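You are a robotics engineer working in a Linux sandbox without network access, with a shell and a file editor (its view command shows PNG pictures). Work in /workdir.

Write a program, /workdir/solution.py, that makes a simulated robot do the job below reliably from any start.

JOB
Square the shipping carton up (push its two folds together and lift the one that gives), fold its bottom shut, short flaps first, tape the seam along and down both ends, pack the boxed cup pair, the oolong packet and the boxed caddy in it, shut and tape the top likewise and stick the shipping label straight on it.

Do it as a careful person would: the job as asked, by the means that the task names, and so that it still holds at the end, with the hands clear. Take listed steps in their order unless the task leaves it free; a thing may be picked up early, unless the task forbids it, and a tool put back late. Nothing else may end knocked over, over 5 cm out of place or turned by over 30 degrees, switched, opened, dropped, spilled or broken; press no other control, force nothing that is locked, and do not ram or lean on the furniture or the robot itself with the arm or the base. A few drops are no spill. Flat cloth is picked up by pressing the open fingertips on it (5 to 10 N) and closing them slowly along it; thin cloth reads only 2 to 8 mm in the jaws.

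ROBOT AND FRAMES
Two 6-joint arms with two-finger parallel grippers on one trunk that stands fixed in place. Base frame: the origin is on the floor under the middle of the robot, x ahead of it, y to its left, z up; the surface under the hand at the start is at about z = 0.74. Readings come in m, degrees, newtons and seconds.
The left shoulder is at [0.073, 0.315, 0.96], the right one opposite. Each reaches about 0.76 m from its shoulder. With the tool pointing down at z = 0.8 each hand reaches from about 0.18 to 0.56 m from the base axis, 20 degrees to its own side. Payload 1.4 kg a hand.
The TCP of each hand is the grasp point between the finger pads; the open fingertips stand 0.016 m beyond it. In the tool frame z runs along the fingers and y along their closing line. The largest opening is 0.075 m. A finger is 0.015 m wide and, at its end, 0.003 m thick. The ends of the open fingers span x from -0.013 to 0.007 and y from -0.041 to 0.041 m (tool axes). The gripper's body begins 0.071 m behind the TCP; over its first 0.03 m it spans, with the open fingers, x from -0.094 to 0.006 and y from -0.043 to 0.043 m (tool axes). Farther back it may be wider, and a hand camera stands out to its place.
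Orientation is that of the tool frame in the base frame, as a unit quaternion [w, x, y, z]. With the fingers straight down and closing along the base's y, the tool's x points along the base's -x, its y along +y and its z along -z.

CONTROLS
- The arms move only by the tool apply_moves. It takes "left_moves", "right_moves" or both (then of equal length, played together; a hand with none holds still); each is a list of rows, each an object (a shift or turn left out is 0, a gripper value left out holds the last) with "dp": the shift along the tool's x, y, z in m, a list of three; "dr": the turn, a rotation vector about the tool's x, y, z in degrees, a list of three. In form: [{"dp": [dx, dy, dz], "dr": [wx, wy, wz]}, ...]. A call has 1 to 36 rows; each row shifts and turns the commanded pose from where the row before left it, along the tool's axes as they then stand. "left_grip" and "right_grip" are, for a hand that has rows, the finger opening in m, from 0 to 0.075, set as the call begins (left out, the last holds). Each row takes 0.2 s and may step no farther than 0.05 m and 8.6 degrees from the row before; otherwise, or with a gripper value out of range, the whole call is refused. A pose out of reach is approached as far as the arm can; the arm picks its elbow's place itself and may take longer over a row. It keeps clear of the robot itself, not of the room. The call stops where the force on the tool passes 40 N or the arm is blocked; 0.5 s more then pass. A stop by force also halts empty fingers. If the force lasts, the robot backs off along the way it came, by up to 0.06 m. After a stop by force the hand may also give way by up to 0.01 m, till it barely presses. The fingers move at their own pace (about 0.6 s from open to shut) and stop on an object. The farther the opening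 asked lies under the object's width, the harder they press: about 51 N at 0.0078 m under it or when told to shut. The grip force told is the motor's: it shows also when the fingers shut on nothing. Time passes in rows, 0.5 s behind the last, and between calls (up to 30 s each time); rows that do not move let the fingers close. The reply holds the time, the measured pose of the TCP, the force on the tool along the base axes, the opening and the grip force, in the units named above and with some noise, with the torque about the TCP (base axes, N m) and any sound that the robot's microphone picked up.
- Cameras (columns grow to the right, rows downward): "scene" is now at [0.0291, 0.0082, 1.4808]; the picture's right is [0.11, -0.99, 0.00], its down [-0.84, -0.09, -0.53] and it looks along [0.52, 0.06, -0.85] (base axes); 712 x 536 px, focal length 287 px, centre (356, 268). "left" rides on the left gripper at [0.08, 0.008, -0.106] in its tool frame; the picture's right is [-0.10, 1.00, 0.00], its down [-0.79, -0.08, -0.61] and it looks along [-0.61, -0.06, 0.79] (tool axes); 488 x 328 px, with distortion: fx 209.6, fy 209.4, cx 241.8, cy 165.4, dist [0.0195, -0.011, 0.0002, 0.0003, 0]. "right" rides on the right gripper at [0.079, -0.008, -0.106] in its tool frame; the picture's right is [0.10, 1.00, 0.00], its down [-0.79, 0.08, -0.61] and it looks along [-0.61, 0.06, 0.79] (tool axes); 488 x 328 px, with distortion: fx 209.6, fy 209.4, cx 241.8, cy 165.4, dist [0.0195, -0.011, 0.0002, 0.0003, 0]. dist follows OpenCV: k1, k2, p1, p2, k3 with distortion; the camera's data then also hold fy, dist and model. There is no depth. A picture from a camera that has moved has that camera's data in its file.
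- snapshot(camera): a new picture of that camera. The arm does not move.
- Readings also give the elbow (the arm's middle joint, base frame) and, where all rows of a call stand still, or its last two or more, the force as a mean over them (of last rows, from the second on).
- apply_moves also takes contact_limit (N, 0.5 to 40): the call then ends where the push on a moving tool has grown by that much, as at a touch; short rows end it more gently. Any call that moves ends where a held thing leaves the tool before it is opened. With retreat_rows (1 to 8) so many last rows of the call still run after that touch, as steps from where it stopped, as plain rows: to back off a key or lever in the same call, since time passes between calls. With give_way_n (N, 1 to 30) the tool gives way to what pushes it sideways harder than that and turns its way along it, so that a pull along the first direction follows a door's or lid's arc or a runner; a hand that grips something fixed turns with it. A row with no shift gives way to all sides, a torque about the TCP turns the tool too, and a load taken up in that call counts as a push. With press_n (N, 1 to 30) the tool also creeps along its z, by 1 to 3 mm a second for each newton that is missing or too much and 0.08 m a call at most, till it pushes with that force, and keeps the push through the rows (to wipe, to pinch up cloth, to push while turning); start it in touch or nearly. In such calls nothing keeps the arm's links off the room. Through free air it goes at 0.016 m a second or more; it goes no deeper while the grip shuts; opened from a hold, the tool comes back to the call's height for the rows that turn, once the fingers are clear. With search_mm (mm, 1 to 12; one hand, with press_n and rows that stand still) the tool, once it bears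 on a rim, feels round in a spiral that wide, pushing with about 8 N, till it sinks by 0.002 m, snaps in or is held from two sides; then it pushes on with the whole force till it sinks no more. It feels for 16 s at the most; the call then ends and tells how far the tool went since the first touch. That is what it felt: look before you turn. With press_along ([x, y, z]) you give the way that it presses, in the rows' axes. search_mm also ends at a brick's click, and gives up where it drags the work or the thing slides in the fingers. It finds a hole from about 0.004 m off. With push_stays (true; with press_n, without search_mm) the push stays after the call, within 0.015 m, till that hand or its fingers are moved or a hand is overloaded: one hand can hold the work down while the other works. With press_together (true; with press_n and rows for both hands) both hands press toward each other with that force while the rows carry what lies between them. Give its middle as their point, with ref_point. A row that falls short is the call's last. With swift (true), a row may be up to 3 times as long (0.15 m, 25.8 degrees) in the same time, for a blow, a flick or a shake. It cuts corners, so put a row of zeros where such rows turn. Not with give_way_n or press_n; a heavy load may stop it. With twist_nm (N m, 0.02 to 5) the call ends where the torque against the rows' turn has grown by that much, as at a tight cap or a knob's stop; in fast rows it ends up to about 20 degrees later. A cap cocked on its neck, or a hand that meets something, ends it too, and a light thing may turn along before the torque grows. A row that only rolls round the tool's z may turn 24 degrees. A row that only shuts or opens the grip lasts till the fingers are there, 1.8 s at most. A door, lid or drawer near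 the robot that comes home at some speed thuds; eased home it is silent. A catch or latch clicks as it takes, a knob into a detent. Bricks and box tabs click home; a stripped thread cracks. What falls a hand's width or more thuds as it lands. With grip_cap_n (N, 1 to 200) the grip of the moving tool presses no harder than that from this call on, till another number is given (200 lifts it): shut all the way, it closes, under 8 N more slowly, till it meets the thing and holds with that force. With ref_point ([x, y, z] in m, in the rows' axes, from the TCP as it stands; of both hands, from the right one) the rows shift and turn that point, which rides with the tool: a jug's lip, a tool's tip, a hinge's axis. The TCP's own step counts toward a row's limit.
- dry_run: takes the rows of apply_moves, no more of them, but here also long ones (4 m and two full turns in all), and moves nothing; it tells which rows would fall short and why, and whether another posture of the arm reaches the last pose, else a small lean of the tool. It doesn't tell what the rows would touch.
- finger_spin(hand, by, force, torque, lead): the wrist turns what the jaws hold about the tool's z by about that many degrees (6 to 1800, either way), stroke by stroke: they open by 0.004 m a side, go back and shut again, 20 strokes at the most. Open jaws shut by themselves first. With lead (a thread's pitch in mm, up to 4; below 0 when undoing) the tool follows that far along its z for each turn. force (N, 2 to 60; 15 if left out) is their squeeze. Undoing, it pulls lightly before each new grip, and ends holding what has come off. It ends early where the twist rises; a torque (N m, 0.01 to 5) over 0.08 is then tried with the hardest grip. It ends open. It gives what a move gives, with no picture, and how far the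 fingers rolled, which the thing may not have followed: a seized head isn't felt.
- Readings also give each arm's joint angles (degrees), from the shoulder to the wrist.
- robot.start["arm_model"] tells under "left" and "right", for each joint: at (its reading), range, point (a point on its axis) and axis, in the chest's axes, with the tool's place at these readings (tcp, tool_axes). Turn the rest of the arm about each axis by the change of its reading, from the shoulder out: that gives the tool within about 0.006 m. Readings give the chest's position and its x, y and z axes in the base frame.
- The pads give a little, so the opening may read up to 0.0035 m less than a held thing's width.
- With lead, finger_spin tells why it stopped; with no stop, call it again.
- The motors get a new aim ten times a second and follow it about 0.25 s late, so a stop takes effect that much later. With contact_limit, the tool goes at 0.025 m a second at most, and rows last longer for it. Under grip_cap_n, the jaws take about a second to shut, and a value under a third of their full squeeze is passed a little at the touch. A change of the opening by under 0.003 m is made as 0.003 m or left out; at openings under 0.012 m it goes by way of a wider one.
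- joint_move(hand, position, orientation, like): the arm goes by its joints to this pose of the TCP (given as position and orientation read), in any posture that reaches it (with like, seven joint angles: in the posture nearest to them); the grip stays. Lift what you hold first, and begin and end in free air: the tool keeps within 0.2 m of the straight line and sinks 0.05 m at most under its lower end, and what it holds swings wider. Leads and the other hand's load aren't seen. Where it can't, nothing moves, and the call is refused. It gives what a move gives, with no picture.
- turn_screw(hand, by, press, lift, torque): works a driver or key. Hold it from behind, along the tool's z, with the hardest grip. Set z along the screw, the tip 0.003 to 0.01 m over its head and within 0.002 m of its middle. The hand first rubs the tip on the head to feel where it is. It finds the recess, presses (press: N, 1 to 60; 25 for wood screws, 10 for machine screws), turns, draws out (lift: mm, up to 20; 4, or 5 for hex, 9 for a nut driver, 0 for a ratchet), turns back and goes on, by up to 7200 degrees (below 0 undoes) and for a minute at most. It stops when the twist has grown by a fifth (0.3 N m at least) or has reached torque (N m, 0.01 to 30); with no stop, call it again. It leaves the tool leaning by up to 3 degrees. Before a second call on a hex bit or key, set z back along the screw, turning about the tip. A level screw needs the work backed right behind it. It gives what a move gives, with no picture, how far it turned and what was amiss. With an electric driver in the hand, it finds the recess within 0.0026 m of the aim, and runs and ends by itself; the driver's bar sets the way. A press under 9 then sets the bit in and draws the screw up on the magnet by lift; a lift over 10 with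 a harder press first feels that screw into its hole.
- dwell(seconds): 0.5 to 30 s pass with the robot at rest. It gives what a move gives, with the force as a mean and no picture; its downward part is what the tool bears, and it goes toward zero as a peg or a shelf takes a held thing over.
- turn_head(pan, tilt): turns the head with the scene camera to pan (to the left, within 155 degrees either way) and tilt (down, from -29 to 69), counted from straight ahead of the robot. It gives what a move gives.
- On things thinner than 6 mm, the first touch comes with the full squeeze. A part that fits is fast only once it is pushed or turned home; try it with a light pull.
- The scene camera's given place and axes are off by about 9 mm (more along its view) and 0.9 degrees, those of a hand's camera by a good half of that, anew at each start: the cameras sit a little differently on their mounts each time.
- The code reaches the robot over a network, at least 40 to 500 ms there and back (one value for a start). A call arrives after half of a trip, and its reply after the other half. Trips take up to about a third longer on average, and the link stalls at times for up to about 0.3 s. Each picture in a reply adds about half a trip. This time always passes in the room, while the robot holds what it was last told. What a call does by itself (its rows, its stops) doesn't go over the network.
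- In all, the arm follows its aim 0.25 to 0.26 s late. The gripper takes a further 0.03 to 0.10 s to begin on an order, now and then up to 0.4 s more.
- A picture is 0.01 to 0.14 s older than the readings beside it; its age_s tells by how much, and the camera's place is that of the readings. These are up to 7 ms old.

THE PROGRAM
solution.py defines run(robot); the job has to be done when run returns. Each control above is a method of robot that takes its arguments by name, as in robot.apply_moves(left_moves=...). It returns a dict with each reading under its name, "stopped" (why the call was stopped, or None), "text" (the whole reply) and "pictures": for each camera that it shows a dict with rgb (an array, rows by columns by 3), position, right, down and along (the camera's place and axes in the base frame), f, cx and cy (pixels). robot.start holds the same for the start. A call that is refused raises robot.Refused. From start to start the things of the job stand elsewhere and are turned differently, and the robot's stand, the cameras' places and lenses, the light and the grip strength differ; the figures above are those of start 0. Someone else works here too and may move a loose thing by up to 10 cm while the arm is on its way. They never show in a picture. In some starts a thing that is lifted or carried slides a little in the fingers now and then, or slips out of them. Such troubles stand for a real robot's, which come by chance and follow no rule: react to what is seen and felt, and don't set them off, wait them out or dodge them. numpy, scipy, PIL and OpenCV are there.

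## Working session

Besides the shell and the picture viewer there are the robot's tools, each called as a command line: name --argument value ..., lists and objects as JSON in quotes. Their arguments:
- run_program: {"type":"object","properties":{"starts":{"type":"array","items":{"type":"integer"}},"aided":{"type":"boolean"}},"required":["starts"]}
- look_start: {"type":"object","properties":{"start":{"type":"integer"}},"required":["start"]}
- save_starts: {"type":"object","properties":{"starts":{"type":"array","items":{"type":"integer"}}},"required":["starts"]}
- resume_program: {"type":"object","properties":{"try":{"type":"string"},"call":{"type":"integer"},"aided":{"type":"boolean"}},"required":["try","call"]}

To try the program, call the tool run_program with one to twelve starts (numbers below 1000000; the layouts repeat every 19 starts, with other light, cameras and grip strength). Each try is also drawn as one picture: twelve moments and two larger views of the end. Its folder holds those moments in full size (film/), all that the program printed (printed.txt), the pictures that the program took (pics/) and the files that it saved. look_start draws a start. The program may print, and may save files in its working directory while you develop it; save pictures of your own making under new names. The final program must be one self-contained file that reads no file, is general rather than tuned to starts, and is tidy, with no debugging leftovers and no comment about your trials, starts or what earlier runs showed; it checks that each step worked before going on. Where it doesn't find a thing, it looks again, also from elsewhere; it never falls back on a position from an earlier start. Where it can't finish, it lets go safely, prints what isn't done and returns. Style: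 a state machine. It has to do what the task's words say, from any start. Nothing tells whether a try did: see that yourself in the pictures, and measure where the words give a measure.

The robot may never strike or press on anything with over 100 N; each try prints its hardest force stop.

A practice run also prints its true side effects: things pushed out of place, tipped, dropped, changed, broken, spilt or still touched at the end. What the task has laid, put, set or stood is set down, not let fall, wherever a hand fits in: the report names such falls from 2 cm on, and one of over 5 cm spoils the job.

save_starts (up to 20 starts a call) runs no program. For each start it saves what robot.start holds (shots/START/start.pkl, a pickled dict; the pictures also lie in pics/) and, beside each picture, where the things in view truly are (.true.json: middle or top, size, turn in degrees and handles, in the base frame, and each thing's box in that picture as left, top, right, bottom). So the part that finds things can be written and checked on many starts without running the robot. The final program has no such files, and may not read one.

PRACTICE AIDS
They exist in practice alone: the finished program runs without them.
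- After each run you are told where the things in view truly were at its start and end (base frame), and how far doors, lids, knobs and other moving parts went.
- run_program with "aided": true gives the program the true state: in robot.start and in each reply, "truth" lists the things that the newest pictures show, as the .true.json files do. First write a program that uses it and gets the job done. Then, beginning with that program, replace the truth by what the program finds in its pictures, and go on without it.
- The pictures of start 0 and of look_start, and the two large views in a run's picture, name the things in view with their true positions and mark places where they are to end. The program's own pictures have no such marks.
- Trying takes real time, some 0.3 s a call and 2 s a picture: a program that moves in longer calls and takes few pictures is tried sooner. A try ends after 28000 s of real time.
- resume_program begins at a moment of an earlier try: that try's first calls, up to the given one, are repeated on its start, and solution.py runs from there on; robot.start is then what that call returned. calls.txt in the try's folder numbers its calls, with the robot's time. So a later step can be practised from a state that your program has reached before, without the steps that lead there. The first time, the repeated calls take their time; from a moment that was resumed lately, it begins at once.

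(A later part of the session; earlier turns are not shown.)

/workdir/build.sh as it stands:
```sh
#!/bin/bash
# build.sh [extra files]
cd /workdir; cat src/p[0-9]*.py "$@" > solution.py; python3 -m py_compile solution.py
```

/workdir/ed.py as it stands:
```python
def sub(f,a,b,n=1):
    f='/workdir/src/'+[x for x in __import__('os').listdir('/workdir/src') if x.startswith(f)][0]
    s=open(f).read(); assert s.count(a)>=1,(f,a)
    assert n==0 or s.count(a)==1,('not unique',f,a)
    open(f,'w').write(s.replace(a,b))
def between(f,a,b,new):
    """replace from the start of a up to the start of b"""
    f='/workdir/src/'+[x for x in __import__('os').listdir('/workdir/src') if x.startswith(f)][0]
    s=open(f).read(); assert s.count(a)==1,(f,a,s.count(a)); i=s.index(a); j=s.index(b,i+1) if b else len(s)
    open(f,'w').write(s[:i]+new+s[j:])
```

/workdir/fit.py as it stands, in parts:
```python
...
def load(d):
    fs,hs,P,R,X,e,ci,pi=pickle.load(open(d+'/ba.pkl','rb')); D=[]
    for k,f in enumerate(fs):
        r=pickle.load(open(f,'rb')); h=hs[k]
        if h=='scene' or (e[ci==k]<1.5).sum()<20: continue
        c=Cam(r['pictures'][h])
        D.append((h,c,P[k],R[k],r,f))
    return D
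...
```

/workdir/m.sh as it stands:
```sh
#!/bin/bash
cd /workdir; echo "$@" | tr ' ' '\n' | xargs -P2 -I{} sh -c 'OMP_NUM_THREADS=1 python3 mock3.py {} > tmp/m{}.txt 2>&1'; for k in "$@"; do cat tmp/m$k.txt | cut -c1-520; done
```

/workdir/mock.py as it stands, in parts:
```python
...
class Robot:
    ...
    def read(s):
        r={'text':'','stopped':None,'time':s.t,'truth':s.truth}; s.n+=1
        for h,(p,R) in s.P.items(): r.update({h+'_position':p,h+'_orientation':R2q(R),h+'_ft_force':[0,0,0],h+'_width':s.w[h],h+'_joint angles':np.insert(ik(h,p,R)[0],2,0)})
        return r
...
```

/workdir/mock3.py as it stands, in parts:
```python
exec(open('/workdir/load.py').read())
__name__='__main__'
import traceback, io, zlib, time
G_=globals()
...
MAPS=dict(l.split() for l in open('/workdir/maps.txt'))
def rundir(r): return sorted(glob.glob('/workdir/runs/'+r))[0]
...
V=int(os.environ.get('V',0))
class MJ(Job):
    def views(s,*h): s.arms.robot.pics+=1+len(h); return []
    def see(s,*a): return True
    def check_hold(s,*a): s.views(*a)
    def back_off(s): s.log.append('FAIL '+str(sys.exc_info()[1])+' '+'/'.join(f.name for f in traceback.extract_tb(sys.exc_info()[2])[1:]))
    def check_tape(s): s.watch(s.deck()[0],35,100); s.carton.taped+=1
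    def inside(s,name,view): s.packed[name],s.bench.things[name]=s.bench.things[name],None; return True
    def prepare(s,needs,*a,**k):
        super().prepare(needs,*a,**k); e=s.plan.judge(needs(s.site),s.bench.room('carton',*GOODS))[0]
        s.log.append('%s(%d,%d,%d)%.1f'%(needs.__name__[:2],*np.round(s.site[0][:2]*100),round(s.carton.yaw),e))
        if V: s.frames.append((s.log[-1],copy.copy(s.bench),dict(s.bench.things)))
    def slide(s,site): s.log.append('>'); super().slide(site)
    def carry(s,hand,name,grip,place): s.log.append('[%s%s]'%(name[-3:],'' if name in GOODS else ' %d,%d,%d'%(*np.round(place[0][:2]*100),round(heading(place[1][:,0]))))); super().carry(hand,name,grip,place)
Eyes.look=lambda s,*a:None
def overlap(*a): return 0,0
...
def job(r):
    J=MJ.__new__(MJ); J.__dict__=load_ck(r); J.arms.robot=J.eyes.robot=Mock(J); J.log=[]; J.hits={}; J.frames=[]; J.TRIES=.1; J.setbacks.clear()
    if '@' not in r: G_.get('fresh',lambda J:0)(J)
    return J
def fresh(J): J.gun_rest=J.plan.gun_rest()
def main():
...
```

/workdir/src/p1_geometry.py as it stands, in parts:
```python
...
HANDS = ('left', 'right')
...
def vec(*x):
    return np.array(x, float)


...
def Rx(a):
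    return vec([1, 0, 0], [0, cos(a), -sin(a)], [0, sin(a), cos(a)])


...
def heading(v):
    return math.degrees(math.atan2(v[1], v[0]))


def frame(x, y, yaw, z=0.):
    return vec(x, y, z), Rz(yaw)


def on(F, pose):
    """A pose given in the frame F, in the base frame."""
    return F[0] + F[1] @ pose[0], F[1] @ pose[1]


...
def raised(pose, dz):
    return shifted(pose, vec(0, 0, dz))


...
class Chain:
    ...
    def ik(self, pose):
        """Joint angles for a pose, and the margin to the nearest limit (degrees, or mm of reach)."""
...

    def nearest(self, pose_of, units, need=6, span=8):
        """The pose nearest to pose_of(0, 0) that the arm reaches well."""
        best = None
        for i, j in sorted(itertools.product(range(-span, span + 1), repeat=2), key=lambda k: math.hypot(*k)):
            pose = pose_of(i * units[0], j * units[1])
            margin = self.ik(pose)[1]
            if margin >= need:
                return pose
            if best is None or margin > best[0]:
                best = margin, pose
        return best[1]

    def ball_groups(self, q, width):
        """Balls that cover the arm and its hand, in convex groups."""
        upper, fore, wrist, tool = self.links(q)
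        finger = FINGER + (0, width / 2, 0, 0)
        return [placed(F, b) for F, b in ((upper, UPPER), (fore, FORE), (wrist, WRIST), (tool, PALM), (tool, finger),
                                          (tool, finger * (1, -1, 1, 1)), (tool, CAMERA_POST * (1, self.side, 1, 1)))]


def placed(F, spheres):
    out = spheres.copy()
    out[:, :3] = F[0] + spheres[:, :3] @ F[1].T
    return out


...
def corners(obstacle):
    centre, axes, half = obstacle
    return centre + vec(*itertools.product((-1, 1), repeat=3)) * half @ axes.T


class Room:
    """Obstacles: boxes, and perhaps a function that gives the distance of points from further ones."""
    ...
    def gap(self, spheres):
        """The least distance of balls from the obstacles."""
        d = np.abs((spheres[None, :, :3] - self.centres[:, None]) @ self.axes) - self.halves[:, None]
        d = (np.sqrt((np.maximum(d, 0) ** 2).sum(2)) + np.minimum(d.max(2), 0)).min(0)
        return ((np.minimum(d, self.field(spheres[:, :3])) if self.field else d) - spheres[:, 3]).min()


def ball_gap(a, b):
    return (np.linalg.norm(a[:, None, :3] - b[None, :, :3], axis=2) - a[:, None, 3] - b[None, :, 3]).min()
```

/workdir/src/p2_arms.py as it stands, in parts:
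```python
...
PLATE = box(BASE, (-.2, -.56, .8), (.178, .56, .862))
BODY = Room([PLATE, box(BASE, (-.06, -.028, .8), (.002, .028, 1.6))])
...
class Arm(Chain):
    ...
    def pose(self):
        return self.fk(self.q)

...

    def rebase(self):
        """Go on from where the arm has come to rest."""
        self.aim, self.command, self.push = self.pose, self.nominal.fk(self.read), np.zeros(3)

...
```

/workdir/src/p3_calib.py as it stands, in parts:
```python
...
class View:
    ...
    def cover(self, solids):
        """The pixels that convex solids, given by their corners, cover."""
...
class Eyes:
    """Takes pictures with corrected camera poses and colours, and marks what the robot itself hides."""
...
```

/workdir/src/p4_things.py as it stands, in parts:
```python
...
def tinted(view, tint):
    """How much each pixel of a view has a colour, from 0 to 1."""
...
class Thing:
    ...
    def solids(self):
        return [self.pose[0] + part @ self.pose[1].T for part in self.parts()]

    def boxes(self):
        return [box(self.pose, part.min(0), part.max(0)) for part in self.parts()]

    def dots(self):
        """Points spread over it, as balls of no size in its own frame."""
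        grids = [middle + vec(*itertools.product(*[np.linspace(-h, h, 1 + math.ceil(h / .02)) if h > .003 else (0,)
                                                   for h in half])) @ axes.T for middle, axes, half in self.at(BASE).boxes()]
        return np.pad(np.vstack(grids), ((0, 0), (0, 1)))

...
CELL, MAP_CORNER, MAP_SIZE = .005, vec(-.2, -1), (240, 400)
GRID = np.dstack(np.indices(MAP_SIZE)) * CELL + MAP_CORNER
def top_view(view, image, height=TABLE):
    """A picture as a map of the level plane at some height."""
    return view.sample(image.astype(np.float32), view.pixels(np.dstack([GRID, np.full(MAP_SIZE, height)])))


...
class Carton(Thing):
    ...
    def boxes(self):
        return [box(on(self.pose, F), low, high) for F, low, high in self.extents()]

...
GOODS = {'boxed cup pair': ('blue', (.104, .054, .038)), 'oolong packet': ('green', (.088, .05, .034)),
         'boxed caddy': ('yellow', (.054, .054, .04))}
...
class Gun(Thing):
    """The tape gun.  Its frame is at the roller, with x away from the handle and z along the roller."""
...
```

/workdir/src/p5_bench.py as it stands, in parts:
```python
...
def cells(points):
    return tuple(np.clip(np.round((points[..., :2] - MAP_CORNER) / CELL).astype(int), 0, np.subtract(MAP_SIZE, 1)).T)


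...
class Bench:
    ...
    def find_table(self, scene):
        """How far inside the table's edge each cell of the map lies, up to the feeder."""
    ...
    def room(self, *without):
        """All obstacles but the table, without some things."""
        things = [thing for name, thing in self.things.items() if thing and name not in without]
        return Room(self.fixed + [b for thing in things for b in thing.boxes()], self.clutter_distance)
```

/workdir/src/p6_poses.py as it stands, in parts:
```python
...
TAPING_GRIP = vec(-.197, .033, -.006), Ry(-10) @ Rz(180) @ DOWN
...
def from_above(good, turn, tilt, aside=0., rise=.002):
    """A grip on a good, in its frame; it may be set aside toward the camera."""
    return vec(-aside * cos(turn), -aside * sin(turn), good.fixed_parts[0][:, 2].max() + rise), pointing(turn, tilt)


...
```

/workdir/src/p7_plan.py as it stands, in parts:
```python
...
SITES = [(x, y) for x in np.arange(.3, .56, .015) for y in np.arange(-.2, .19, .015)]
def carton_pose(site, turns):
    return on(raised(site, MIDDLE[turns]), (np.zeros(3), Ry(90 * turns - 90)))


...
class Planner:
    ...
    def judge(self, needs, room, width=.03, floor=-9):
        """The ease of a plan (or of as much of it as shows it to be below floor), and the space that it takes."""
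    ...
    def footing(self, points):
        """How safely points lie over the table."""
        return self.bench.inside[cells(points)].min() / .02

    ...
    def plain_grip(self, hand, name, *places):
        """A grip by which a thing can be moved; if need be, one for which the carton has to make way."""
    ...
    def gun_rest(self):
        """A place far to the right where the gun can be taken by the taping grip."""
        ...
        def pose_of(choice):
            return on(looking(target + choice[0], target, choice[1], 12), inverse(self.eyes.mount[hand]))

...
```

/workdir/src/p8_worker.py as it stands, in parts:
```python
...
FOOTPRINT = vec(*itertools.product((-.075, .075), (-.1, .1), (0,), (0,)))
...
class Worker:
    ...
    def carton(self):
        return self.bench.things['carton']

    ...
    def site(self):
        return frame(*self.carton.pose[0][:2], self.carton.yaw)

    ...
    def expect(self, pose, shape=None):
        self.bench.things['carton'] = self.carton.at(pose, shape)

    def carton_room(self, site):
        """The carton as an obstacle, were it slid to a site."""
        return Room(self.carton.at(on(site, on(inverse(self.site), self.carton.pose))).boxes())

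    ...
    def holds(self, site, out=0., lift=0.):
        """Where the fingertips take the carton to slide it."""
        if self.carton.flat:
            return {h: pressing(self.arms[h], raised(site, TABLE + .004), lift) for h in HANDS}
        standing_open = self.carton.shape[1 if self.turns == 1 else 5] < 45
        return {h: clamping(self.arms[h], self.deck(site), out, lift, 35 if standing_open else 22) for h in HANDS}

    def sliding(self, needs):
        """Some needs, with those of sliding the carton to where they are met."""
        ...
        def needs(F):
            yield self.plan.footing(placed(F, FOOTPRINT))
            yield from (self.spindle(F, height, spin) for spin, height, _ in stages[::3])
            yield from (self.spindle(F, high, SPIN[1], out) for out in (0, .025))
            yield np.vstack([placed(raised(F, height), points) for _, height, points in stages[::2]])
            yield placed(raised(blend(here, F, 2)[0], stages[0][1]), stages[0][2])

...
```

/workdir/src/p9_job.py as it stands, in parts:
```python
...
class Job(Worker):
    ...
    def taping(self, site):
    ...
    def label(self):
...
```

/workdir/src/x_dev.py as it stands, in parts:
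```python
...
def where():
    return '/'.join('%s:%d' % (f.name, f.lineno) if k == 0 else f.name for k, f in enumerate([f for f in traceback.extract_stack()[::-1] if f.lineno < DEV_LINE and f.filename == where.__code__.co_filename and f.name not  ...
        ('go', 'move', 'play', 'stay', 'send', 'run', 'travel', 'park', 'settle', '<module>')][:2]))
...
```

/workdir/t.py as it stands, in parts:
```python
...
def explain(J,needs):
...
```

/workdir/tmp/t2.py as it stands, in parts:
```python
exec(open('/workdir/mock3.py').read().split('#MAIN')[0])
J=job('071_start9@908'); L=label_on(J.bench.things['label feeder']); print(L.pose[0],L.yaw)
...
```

View /workdir/tmp/a.png

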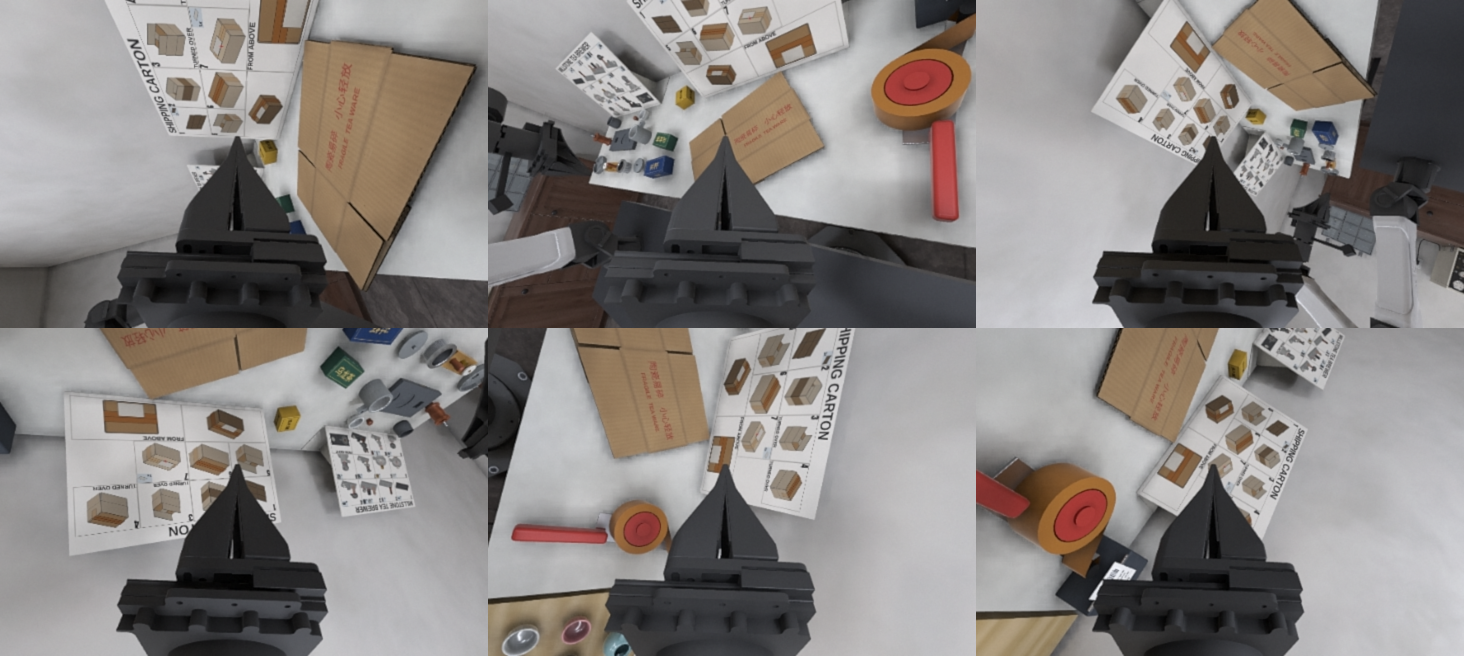

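```bash
cd /workdir; cat > tmp/e.py <<'E'
from ed import *
between('p5','    def find_table','    def clutter_distance','''    def find_table(self, scene):
        """How far inside the white table's edge each cell of the map lies, up to the feeder."""
        place, R = self.things['label feeder'].pose
        white = (top_view(scene, tinted(scene, 'white') * ~scene.hidden) > .5) & ((GRID - place[:2]) @ R[:2, 0] < 0)
        white = ndimage.binary_opening(white, iterations=2)
        covered = top_view(scene, scene.cover([s for thing in self.things.values() for s in thing.solids()])) > .5
        labels, _ = ndimage.label(white | ndimage.binary_dilation(covered, iterations=6))
        hull = cv2.convexHull(np.argwhere(white & (labels == labels[cells(self.things['carton'].pose[0])]))[:, ::-1].astype(np.int32))
        table = cv2.fillConvexPoly(np.zeros(MAP_SIZE, np.uint8), hull, 1)
        self.inside = (ndimage.distance_transform_edt(table) - ndimage.distance_transform_edt(1 - table)) * CELL

    def find_clutter(self, scene):
        """How far each cell of the map lies from things that are no part of the job, on the table or beside it."""
        grey = (scene.rgb / scene.white).mean(2).astype(np.float32)
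        rough = cv2.morphologyEx(cv2.GaussianBlur(grey, (0, 0), .8), cv2.MORPH_GRADIENT, np.ones((3, 3))) > .13
        bare = (tinted(scene, 'white') > .6) | (grey > .5) & (tinted(scene, 'card') > .5)
        known = scene.cover([corners(b) for b in self.room().boxes[1:] + [PLATE]])
        strange, unseen = (top_view(scene, image & ~ndimage.binary_dilation(known, iterations=6)) > .5
                           for image in (rough | ~bare, scene.hidden))
        slope = np.abs(np.gradient(self.inside))
        beside = slope[1] > .5 * slope[0]
        clutter = (strange | unseen) & ((self.inside > .015) | beside & (self.inside < -.025)) | unseen & beside
        clutter = ndimage.binary_opening(ndimage.binary_closing(clutter, iterations=2), iterations=1)
        labels, _ = ndimage.label(clutter)
        clutter &= np.bincount(labels.ravel())[labels] * CELL ** 2 > .0008
        self.free = ndimage.distance_transform_edt(~clutter) * CELL

''')
E
PYTHONPATH=. python3 tmp/e.py; ./build.sh
python3 - <<'E'
s=open('mock3.py').read()
s=s.replace("def fresh(J): J.gun_rest=J.plan.gun_rest()",'''def remap(J,r):
    d=rundir(MAPS.get(r,r)); f=sorted(glob.glob(d+'/pics/*scene.png'))[1]; pic=json.load(open(f[:-3]+'json')); pic['rgb']=cv2.imread(f)[:,:,::-1].copy()
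    class R:
        def snapshot(s,camera): return {'pictures':{'scene':pic}}
    old=J.eyes.robot; J.eyes.robot=R(); v=_look(J.eyes); J.eyes.robot=old; J.bench.find_table(v); J.bench.find_clutter(v)
def fresh(J,r): remap(J,r); J.gun_rest=J.plan.gun_rest()''').replace("G_.get('fresh',lambda J:0)(J)","fresh(J,r)").replace("Eyes.look=lambda","_look=Eyes.look; Eyes.look=lambda").replace("import traceback,","import json, traceback,")
open('mock3.py','w').write(s)
E
cat > tmp/maps2.py <<'E'
exec(open('/workdir/mock3.py').read().split('#MAIN')[0])
def topmap(B,sc=2,extra=()):
    im=np.dstack([np.where(B.inside>0,255,120)]*3).astype(np.uint8); im[B.free==0]=(0,0,160); im=cv2.resize(im,None,fx=sc,fy=sc,interpolation=0)
    for col,bs in(((0,150,0),B.room().boxes[1:]+[PLATE]),((255,0,0),extra)):
      for b in bs:
        c=((corners(b)[:,:2]-MAP_CORNER)/CELL+.5)[:,::-1]*sc; cv2.polylines(im,[cv2.convexHull(c.astype(np.int32))],True,col,1)
    return im[::-1,::-1][45*sc:-62*sc,70*sc:-70*sc].copy()
if __name__=='__main__' and 'maps2' in sys.argv[0]:
  ims=[]
  for r in sys.argv[1:]:
    J=job(r); im=topmap(J.bench,extra=Gun(J.gun_rest).boxes()); cv2.putText(im,r,(3,12),0,.45,(255,255,0)); ims.append(im)
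  ims+=[ims[0]*0]*(-len(ims)%3)
  cv2.imwrite('/workdir/tmp/a.png',np.vstack([np.hstack(ims[i:i+3]) for i in range(0,len(ims),3)]))
E
python3 tmp/maps2.py 0 1 3 4 5 6 9 12 13 14 15 16
```

```text
(no output)
```

View /workdir/tmp/a.png

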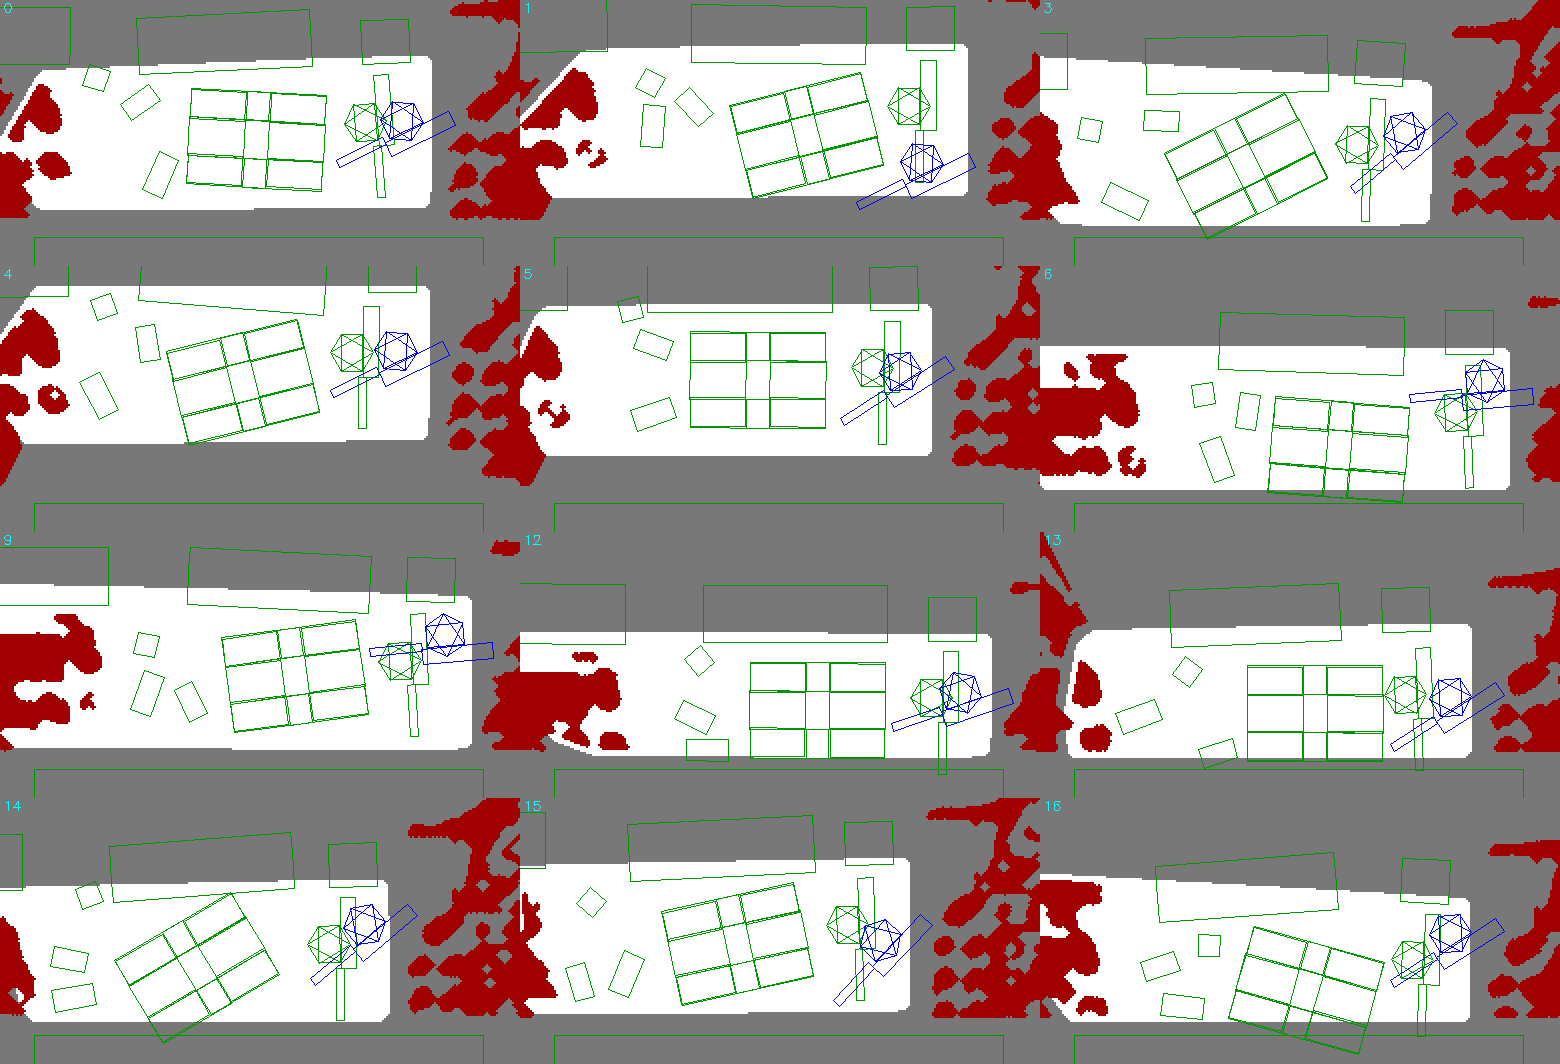

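```bash
cd /workdir; ./m.sh 3 4 5 6 9 12 13 14 15 16 | sed 's/ | [0-9]* calls//'
```

```text
3 [gun 46,-38,-50] [air] [ket] > sq(36,10,8)0.4 gr(35,17,8)1.2 fo(38,10,8)1.3 > ta(41,-2,60)0.6 > gr(33,1,0)1.3 gr(38,15,10)1.3 pa(39,18,0)0.8 pa(39,18,0)0.9 pa(39,18,0)0.3 [ddy] pa(39,18,0)1.0 > fo(41,13,8)1.3 > ta(41,-2,55)0.8 > la(39,4,5)1.3 [gun 51,-21,-2] 21s square/slide/l/body:-7
4 [gun 55,-46,-64] > sq(44,-11,-8)0.1 gr(45,-4,-8)1.1 fo(45,0,0)1.3 > ta(47,-2,60)0.8 > gr(45,-2,0)1.3 [air] gr(51,12,10)1.3 [ket] > > pa(45,19,-10)1.0 > pa(44,16,-10)1.0 pa(44,16,-10)0.3 [ddy] pa(44,16,-10)1.0 > fo(47,13,8)1.3 > ta(47,0,55)0.1 > la(47,0,5)1.3 [gun 66,-29,0] 21s square/meet_fol/r/room:-5
5 [gun 51,-42,-57] [air] [ket] > [air] sq(45,12,0)0.9 gr(45,19,0)1.2 fo(42,1,0)1.3 > ta(45,1,65)1.2 > gr(50,7,0)1.3 gr(53,10,0)1.3 pa(41,16,-10)0.9 > pa(41,13,-10)0.7 pa(41,13,-10)0.3 [ddy] > pa(41,19,-10)1.0 > fo(47,12,8)1.2 > ta(45,-3,55)1.0 > la(45,0,5)1.3 [gun 62,-29,-1] 20s 
6 [gun 43,-57,-85] [ket] [ddy] > sq(36,-5,-8)1.0 gr(37,2,-8)1.3 fo(34,3,0)1.3 > ta(38,-15,45)0.2 > gr(34,-11,0)1.3 gr(38,-11,-10)1.3 > pa(34,1,-30)0.8 > pa(39,12,-10)1.0 > pa(38,7,-20)1.0 > fo(38,7,0)1.3 > ta(34,-18,50)-0.3 > la(34,-11,5)1.3 [gun 51,-45,3] 29s square/slide/r/body:-9 pack/roll/r/carton:-18 tape_t/take/r/carton:-3 tape_t/tape_sea/r/body:-1 tape_t/put/r/carton:-4
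9 [gun 46,-57,-85] [air] [ket] > [ket] sq(33,-2,0)1.3 gr(33,5,0)1.3 fo(36,6,0)1.3 > ta(39,-14,45)1.1 > gr(39,-14,0)1.3 gr(36,-12,0)1.3 [ddy] pa(39,6,-10)0.6 > pa(39,10,-10)1.0 pa(39,10,-10)1.0 > fo(39,7,0)1.3 > ta(39,-8,45)1.1 > la(39,-8,5)1.3 [gun 56,-41,3] 22s pack/roll/r/carton:-36
12 [gun 35,-57,-71] [air] [ket] FAIL there is no room to set the boxed caddy down square/prepare/prepare/clear/move_aside/parking 2s square/take/r/body:-11 square/put/r/body:-10 square/approach/l/body:-4 square/approach/l/joint:-1 square/take/l/body:-17 square/take/l/joint:-1
13 [gun 36,-50,-57] [air] FAIL there is no room to take the oolong packet square/prepare/prepare/clear/move_aside/parking/plain_grip 2s square/take/r/body:-2
14 [gun 48,-38,-50] [air] [ket] > sq(39,10,8)0.6 gr(38,17,8)1.3 fo(34,4,0)1.3 > ta(39,0,55)0.1 > gr(34,1,0)1.3 gr(39,15,10)1.3 pa(38,15,-10)1.0 pa(38,15,-10)1.0 pa(38,15,-10)0.3 [ddy] pa(38,15,-10)1.0 > fo(39,13,8)1.1 > ta(41,-3,55)0.7 > la(39,3,5)1.3 [gun 51,-23,1] 20s square/slide/l/body:-14
15 [gun 45,-37,-43] [air] [ket] [ddy] > sq(44,12,0)0.8 gr(43,19,0)1.1 fo(42,12,8)1.3 > ta(42,-3,60)1.1 > gr(39,12,0)1.3 gr(39,15,0)1.3 pa(39,15,-10)1.0 pa(39,15,-10)0.5 pa(39,15,-10)1.0 > fo(39,12,8)1.3 > ta(44,-5,55)1.2 > la(44,3,5)1.3 [gun 56,-23,2] 17s 
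16 [gun 44,-50,-57] [air] [ket] [ddy] > sq(34,7,0)0.9 gr(34,14,0)1.2 fo(34,-6,0)1.2 > ta(39,-11,55)0.7 > gr(33,-5,0)1.3 gr(36,12,0)1.3 > pa(36,12,-10)0.3 [air] pa(36,12,-10)1.0 pa(36,12,-10)1.0 pa(36,12,-10)1.0 > fo(36,3,8)1.0 > ta(39,-9,45)1.1 > la(36,-8,5)1.3 [gun 47,-35,-1] 20s square/take/r/body:-2 square/slide/r/body:-14 pack/roll/r/carton:-30 tidy/put/r/body:-2
```

```bash
cd /workdir; cat > tmp/t1.py <<'E'
exec(open('/workdir/mock3.py').read().split('#MAIN')[0])
np.set_printoptions(precision=3,suppress=True,linewidth=200)
for r,name in(('12','boxed cup pair'),('13','oolong packet'),('16','boxed cup pair')):
    J=job(r); t=J.bench.things[name]; print(r,t.pose[0],t.yaw,J.arms['left'].base[0],J.arms['right'].base[0])
    for h in HANDS:
      out=[]
      for turn in(0,180):
        for tilt in range(-18,55,9):
          for side in(-12,-6,0,6,12):
           for rise in (.002,.008):
            p,R=from_above(t,turn,tilt,0,rise); g=(p,Rx(side)@R); m=9;b=9
            for lift in(0,.06):
                q,mm=J.arms[h].ik(raised(on(t.pose,g),lift)); m=min(m,mm); B=np.vstack(J.arms[h].ball_groups(q,.075)); b=min(b,BODY.gap(B[5:]))
            out.append((round(min(m/6,b/.012)-.03*abs(side),2),turn,tilt,side,rise,round(m),round(b*1000)))
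      print(h,sorted(out)[::-1][:4], sorted(o for o in out if o[3]==0)[-1])
E
python3 tmp/t1.py; grep -h gauge runs/071_start1[23]/log.txt; grep -n "cup pair\|oolong" runs/071_start1[23]/log.txt | head -20 | cut -c1-170
```

```text
12 [0.227 0.179 0.759] 89.67874170098611 [0.052 0.3   0.957] [ 0.06  -0.301  0.955]
left [(np.float64(-0.65), 180, 9, 12, 0.008, 9, -3), (np.float64(-0.65), 180, 9, 12, 0.002, 9, -3), (np.float64(-0.65), 0, 9, 12, 0.008, 4, -4), (np.float64(-0.65), 0, 9, 12, 0.002, 4, -4)] (np.float64(-1.38), 180, 54, 0, 0.008, 9, -17)
right [(np.float64(-0.68), 0, 18, 12, 0.008, 9, -4), (np.float64(-0.68), 0, 18, 12, 0.002, 9, -4), (np.float64(-0.74), 0, 27, 12, 0.008, 9, -5), (np.float64(-0.74), 0, 27, 12, 0.002, 9, -5)] (np.float64(-1.39), 0, 18, 0, 0.008, 9, -17)
13 [0.219 0.202 0.757] 106.87591779160175 [0.062 0.302 0.96 ] [ 0.04  -0.306  0.962]
left [(np.float64(-0.72), 180, -18, 12, 0.008, 9, -4), (np.float64(-0.72), 180, -18, 12, 0.002, 9, -4), (np.float64(-0.89), 180, -9, 12, 0.008, 9, -6), (np.float64(-0.89), 180, -9, 12, 0.002, 9, -6)] (np.float64(-1.34), 180, -18, 0, 0.008, 9, -16)
right [(np.float64(-0.65), 0, 54, 12, 0.008, 9, -3), (np.float64(-0.65), 0, 54, 12, 0.002, 9, -3), (np.float64(-0.7), 0, 45, 12, 0.008, 9, -4), (np.float64(-0.7), 0, 45, 12, 0.002, 9, -4)] (np.float64(-1.3), 0, 54, 0, 0.008, 9, -16)
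16 [0.25  0.291 0.759] 83.53417934708523 [0.06  0.3   0.955] [ 0.05  -0.3    0.958]
left [(1.14, 180, 27, 12, 0.008, 9, 22), (1.14, 180, 27, 12, 0.002, 9, 22), (1.14, 180, 18, 12, 0.008, 9, 20), (1.14, 180, 18, 12, 0.002, 9, 19)] (np.float64(0.81), 0, -18, 0, 0.008, 9, 10)
right [(np.float64(0.74), 0, 45, 12, 0.008, 9, 13), (np.float64(0.74), 0, 45, 12, 0.002, 9, 13), (np.float64(0.56), 0, 54, 12, 0.008, 9, 11), (np.float64(0.56), 0, 54, 12, 0.002, 9, 11)] (np.float64(0.32), 0, 36, 0, 0.008, 4, 4)
52 t134 gauge [-8 -1 0] -0.1 offsets [ 0.1  0.1  0.   0.2 -0.3  1.2] [ 0.   0.2 -0.3  2.9  0.6  1.4] rest [401 -472 769] -50
52 t146 gauge [4 -3 0] 0.1 offsets [-0.7 -0.1 -0.1 -0.1 -2.2  5.9] [ 0.6  0.1 -0.  -6.3 -0.1 -3.2] rest [365 -528 769] -57
runs/071_start12/log.txt:30:52 t134    boxed cup pair at [227 179 759] 90 | err [-0 0 0] yaw -0 tilt 0 m0.99
runs/071_start12/log.txt:31:52 t134    oolong packet at [309 210 757] 65 | err [-0 -0 0] yaw -0 tilt 0 m0.98
runs/071_start12/log.txt:60:79 t182 SETBACK square there is no room to set the boxed cup pair down
runs/071_start12/log.txt:74:90 t196 SETBACK square there is no room to take the boxed cup pair
runs/071_start12/log.txt:88:101 t210 SETBACK square there is no room to take the boxed cup pair
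runs/071_start12/log.txt:102:112 t223 SETBACK square there is no room to set the boxed cup pair down
runs/071_start13/log.txt:30:52 t146    boxed cup pair at [311 400 759] 111 | err [0 1 0] yaw -2 tilt 0 m0.94
runs/071_start13/log.txt:31:52 t146    oolong packet at [219 202 757] 107 | err [-1 -1 0] yaw 1 tilt 0 m1.00
```

```bash
cd /workdir; cat > tmp/e.py <<'E'
from ed import *
between('p1','    def nearest','    def ball_groups','')
sub('p2','''    def rebase(self):''','''    def nearest(self, pose_of, units, need=6, span=8):
        """The pose nearest to pose_of(0, 0) that the arm reaches well, clear of the robot's body."""
        best = None
        for i, j in sorted(itertools.product(range(-span, span + 1), repeat=2), key=lambda k: math.hypot(*k)):
            pose = pose_of(i * units[0], j * units[1])
            q, margin = self.ik(pose)
            if margin > 0 and pose[0][0] < .35:
                margin = min(margin, 600 * BODY.gap(np.vstack(self.ball_groups(q, 0)[1:])))
            if margin >= need:
                return pose
            if best is None or margin > best[0]:
                best = margin, pose
        return best[1]

    def rebase(self):''')
E
PYTHONPATH=. python3 tmp/e.py; ./build.sh
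python3 - <<'E'
s=open('mock3.py').read()
s=s.replace("        if V: s.frames","""        if e<V/10: s.log.append('{'+explain(s,needs(s.site))+'}')
        if 0: s.frames""").replace("class MJ(Job):",'''def explain(J,needs,room=None,width=.03):
    room=room or J.bench.room('carton',*GOODS); out=[]; work=None
    for k,nd in enumerate(needs):
        if isinstance(nd,Thing): work=Room(nd.boxes()); continue
        if isinstance(nd,dict):
            Bs={}
            for h,p in nd.items():
                q,m=J.arms[h].ik(p); B=Bs[h]=np.vstack(J.arms[h].ball_groups(q,width)); G=[room.gap(b[None]) for b in B]; i=np.argmin(G); GB=[BODY.gap(b[None]) for b in B[5:]]
                out+=[(m/6,'%d%s joint%d'%(k,h[0],np.argmin(np.minimum(q-J.arms[h].limits[:,0],J.arms[h].limits[:,1]-q))+1)),(G[i]/.02,'%d%s ball%d@%s'%(k,h[0],i,np.round(B[i,:3]*100).astype(int))),(min(GB)/.012,'%d%s body%d'%(k,h[0],5+np.argmin(GB)))]
                if work: out.append((work.gap(B[:11])/.01,'%d%s work'%(k,h[0])))
            if len(Bs)==2: out.append((min(ball_gap(Bs['left'][:11],Bs['right']),ball_gap(Bs['left'],Bs['right'][:11]))/.015,'%d arms'%k))
            work=None
        elif isinstance(nd,np.ndarray): out+=[(room.gap(nd)/.015,'%d balls'%k),(BODY.gap(nd)/.015,'%d ballsbody'%k)]
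        else: out.append((nd,'%d num'%k))
    return ', '.join('%s %.1f'%(b,a) for a,b in sorted(out)[:3])
class MJ(Job):''')
open('mock3.py','w').write(s)
E
V=7 ./m.sh 3 4 6 14 | sed 's/ | [0-9]* calls//'; sed -i 's/cut -c1-520/cut -c1-1000/' m.sh
```

```text
3 [gun 46,-38,-50] [air] [ket] > sq(36,10,8)0.4 {0r ball17@[ 44 -18  83] 0.4, 5r ball42@[ 36 -12  80] 1.5, 6 ballsbody 1.7} gr(35,17,8)1.2 fo(38,10,8)1.3 > ta(41,-2,60)0.6 {19 num 0.6, 14 balls 0.8, 4r body8 1.2} > gr(33,1,0)1.3 gr(38,15,10)1.3 pa(39,18,0)0.8 pa(39,18,0)0.9 pa(39,18,0)0.3 {12 num 0.3, 4l work 1.1, 8l joint6 1.2} [ddy] pa(39,18,0)1.0 > fo(41,13,8)1.3 > ta(41,-2,55)0.8 > la(39,4,5)1.3 [gun 51,-21,-2] 21s 
4 [gun 55,-46,-64] > sq(44,-11,-8)0.1 {0r ball10@[ 48 -46  84] 0.1, 5r ball29@[ 44 -18  81] 1.1, 4r ball31@[ 44 -17  82] 1.6} gr(45,-4,-8)1.1 fo(45,0,0)1.3 > ta(47,-2,60)0.8 > gr(45,-2,0)1.3 [air] gr(51,12,10)1.3 [ket] > > pa(45,19,-10)1.0 > pa(44,16,-10)1.0 pa(44,16,-10)0.3 {12 num 0.3, 10l joint4 1.0, 9l joint4 1.0} [ddy] pa(44,16,-10)1.0 > fo(47,13,8)1.3 > ta(47,0,55)0.1 {14 balls 0.1, 7l work 1.3, 4l work 1.3} > la(47,0,5)1.3 [gun 66,-29,0] 21s square/meet_fol/r/room:-5
6 [gun 43,-57,-85] [ket] [ddy] > sq(36,-5,-8)1.0 gr(37,2,-8)1.3 fo(34,3,0)1.3 > ta(38,-15,45)0.2 {20 num 0.2, 19 num 0.2, 4r body9 0.4} > gr(34,-11,0)1.3 gr(38,-11,-10)1.3 > pa(34,1,-30)0.8 > pa(38,10,-10)1.0 > pa(38,7,-20)1.0 > fo(38,7,0)1.3 > ta(34,-18,50)-0.3 {14 balls -0.3, 19 num -0.2, 2 ballsbody -0.1} > la(34,-11,5)1.3 [gun 51,-45,3] 29s pack/roll/r/carton:-18 tape_t/take/r/carton:-3 tape_t/tape_sea/r/body:-1 tape_t/put/r/carton:-4
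14 [gun 48,-38,-50] [air] [ket] > sq(36,12,8)0.9 gr(35,19,8)1.0 fo(34,4,0)1.3 > ta(39,0,55)0.1 {4r body7 0.1, 19 num 0.2, 1r body7 0.5} > gr(34,1,0)1.3 gr(39,15,10)1.3 pa(38,15,-10)1.0 pa(38,15,-10)0.7 pa(38,15,-10)0.3 {12 num 0.3, 4l work 1.1, 8l work 1.6} [ddy] pa(38,15,-10)1.0 > fo(39,13,8)1.1 > ta(41,-3,55)0.7 {19 num 0.7, 20 num 1.1, 14 balls 1.3} > la(39,3,5)1.3 [gun 51,-23,1] 22s 
```

```bash
cd /workdir; cat > tmp/t1.py <<'E'
exec(open('/workdir/mock3.py').read().split('#MAIN')[0])
np.set_printoptions(precision=3,suppress=True,linewidth=200)
J=job('4'); J.bench.things['tape gun']=Gun(J.gun_rest)
print(J.site[0],J.carton.yaw)
for c in((.45,.09,0),(.45,.07,0),(.47,.09,0),(.45,.1,8),(.45,.05,0),(.47,.05,0)):
    print(c,explain(J,J.sliding(J.squaring)(frame(*c))))
E
python3 tmp/t1.py
```

```text
[0.482 0.04  0.   ] 13.930439719410913
(0.45, 0.09, 0) 1r ball15@[ 45 -19  78] -1.1, 20r ball15@[ 47 -19  78] -0.9, 13r ball13@[ 47 -19  78] -0.7
(0.45, 0.07, 0) 13r ball13@[ 47 -21  78] -1.1, 20r ball15@[ 47 -21  78] -1.1, 1r ball37@[ 45 -19  77] -1.0
(0.47, 0.09, 0) 13r ball15@[ 46 -19  78] -1.1, 1r ball15@[ 47 -19  78] -0.7, 20r ball15@[ 49 -19  78] -0.0
(0.45, 0.1, 8) 13r ball15@[ 48 -18  78] -0.2, 23r joint3 0.1, 1r ball15@[ 49 -18  78] 0.5
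(0.45, 0.05, 0) 20r ball37@[ 46 -21  77] -1.1, 13r ball13@[ 47 -23  78] -1.1, 1r ball13@[ 49 -23  78] -0.9
(0.47, 0.05, 0) 1r ball15@[ 47 -23  78] -1.1, 20r ball15@[ 49 -23  78] -0.9, 13r ball37@[ 46 -21  77] -0.8
```

```bash
cd /workdir; cat > tmp/t1.py <<'E'
exec(open('/workdir/mock3.py').read().split('#MAIN')[0])
np.set_printoptions(precision=2,suppress=True,linewidth=200)
for r in sys.argv[1:]:
    t0=time.time(); J=job(r); P=J.plan; gun=J.bench.things['tape gun']; room=J.bench.room('tape gun','carton',*GOODS); dots=gun.dots()
    grip=P.plain_grip('right','tape gun')
    def needs(F,gs):
        yield P.footing(on(F, frame(-.115, .045, 0))[0][None]) - 1
        yield from ({'right': raised(on(F, g), lift)} for g in gs for lift in (0, .07))
        yield placed(F, dots)
    R=[]
    for yaw in (10,0,-10,-20,*range(-85,-35,7)):
        for x in np.arange(.24,.53,.02):
            for y in np.arange(-.47,-.1,.01):
                F=on(frame(x,y,yaw,gun.pose[0][2]),frame(.197,-.033,0)); e=P.judge(needs(F,(TAPING_GRIP,grip) if yaw<-30 else (grip,)),room,.05,.55)[0]
                if e>.55: R.append((F,yaw,e)); break
    def feas(needs,yaws):
        out=[]
        for yaw in yaws:
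            for x,y in SITES:
                F=frame(x,y,yaw); e,sp=P.judge(needs(F),room,.03,.1)
                if e>.1: out.append((e,F,sp))
        return out
    def robust(f): return lambda F: itertools.chain([P.footing(placed(F,FOOTPRINT))],f(F),[J.holds(F)])
    SQ=feas(robust(J.squaring),(0,8,-8,16))
    J.turns=1; J.expect(carton_pose(J.site,1),[90,88,88,52,52,0,0,0,0])
    TA=feas(lambda F:itertools.chain([P.footing(placed(F,FOOTPRINT))],list(J.taping(F))[:-2]),(55,60,50,65,45))
    TA=[(e,F,J.carton_room(F),np.vstack(P.judge([J.holds(F),J.holds(F,.02,.02)],room)[1]) if P.judge([J.holds(F),J.holds(F,.02,.02)],room)[0]>.1 else None) for e,F,_ in TA]; TA=[t for t in TA if t[3] is not None]
    res=[]; arm=J.arms['right']
    for F,yaw,e in R:
        G=Room(Gun(F).boxes()); sq=max([(min(e2,G.gap(sp)/.02),*np.round(S[0][:2]*100)) for e2,S,sp in SQ] or [(-9,)])
        ta=(-9,)
        if yaw<-30:
            B=np.vstack([b for lift in(0,.055) for b in arm.ball_groups(arm.ik(raised(on(F,TAPING_GRIP),lift))[0],.05)]+[placed(F,dots)])
            ta=max([(min(e2,C.gap(B)/.02,G.gap(H)/.02),*np.round(S[0][:2]*100),round(heading(S[1][:,0]))) for e2,S,C,H in TA] or [(-9,)])
        res.append((min(sq[0],ta[0]),sq,ta,np.r_[F[0][:2]*100,yaw,e]))
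    print(r,len(R),len(SQ),len(TA),'%ds'%(time.time()-t0))
    for key in(lambda x:x[0],lambda x:x[1][0],lambda x:x[2][0]):
        b=max(res,key=key); print('   sq',vec(*b[1]),'ta',vec(*b[2]),'rest',b[3])
E
(OMP_NUM_THREADS=1 python3 tmp/t1.py 3 4 6 12 > tmp/o1.txt 2>&1 & OMP_NUM_THREADS=1 python3 tmp/t1.py 13 14 15 16 > tmp/o2.txt 2>&1; wait); cat tmp/o1.txt tmp/o2.txt
```

```text
3 99 239 241 23s
   sq [ 1.09 42.   10.  ] ta [ 1.3 42.  -5.  55. ] rest [ 40.13 -40.21 -50.     0.75]
   sq [ 1.3 39.  10. ] ta [-9.] rest [ 59.97 -31.83  10.     1.  ]
   sq [ 1.09 42.   10.  ] ta [ 1.3 42.  -5.  55. ] rest [ 40.13 -40.21 -50.     0.75]
4 117 186 98 15s
   sq [ 1.3 47.   7. ] ta [  1.3  50.  -11.   55. ] rest [ 39.96 -45.32 -57.     0.67]
   sq [ 1.3 50.   6. ] ta [-9.] rest [ 55.97 -39.83  10.     0.82]
   sq [ 1.3 47.   7. ] ta [  1.3  50.  -11.   55. ] rest [ 39.96 -45.32 -57.     0.67]
6 79 216 46 12s
   sq [ 1.11 39.    1.  ] ta [  1.12  39.   -18.    45.  ] rest [ 31.29 -55.7  -71.     0.75]
   sq [ 1.3 38.  -0. ] ta [-9.] rest [ 47.97 -46.83  10.     0.85]
   sq [ 1.11 39.    1.  ] ta [  1.12  39.   -18.    45.  ] rest [ 31.29 -55.7  -71.     0.75]
12 71 149 29 9s
   sq [ 1.01 32.   -2.  ] ta [  0.77  36.   -17.    50.  ] rest [ 33.67 -54.15 -64.     0.86]
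   sq [ 1.3 33.  -2. ] ta [-9.] rest [ 43.97 -46.83  10.     1.01]
   sq [ 1.01 32.   -2.  ] ta [  0.77  36.   -17.    50.  ] rest [ 33.67 -54.15 -64.     0.86]
13 97 170 145 14s
   sq [ 1.13 36.    7.  ] ta [  1.22  38.   -14.    60.  ] rest [ 35.96 -50.32 -57.     0.8 ]
   sq [ 1.3 34.   6. ] ta [-9.] rest [ 43.97 -41.83  10.     1.  ]
   sq [ 1.13 36.    7.  ] ta [  1.22  38.   -14.    60.  ] rest [ 35.96 -50.32 -57.     0.8 ]
14 85 171 225 19s
   sq [ 1.01 41.   12.  ] ta [ 1.2 41.  -6.  50. ] rest [ 42.16 -37.85 -43.     1.  ]
   sq [ 1.2 36.  10. ] ta [-9.] rest [ 46.83 -35.67 -10.     0.7 ]
   sq [ 0.83 41.   12.  ] ta [ 1.23 41.   -6.   50.  ] rest [ 44.   -36.25 -36.     0.67]
15 98 315 363 29s
   sq [ 1.3 42.  -2. ] ta [ 1.24 45.   -9.   65.  ] rest [ 26.87 -36.96 -78.     0.67]
   sq [ 1.3 39.   9. ] ta [-9.] rest [ 61.7 -33.3   0.    1. ]
   sq [ 1.04 45.   12.  ] ta [ 1.3 45.  -5.  55. ] rest [ 44.13 -39.21 -50.     0.94]
16 88 129 119 13s
   sq [ 1.14 33.    7.  ] ta [  1.12  38.   -11.    60.  ] rest [ 41.96 -50.32 -57.     0.75]
   sq [ 1.26 33.    6.  ] ta [-9.] rest [ 43.97 -41.83  10.     0.57]
   sq [ 1.08 38.   10.  ] ta [  1.22  38.   -12.    60.  ] rest [ 35.96 -49.32 -57.     0.8 ]
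```

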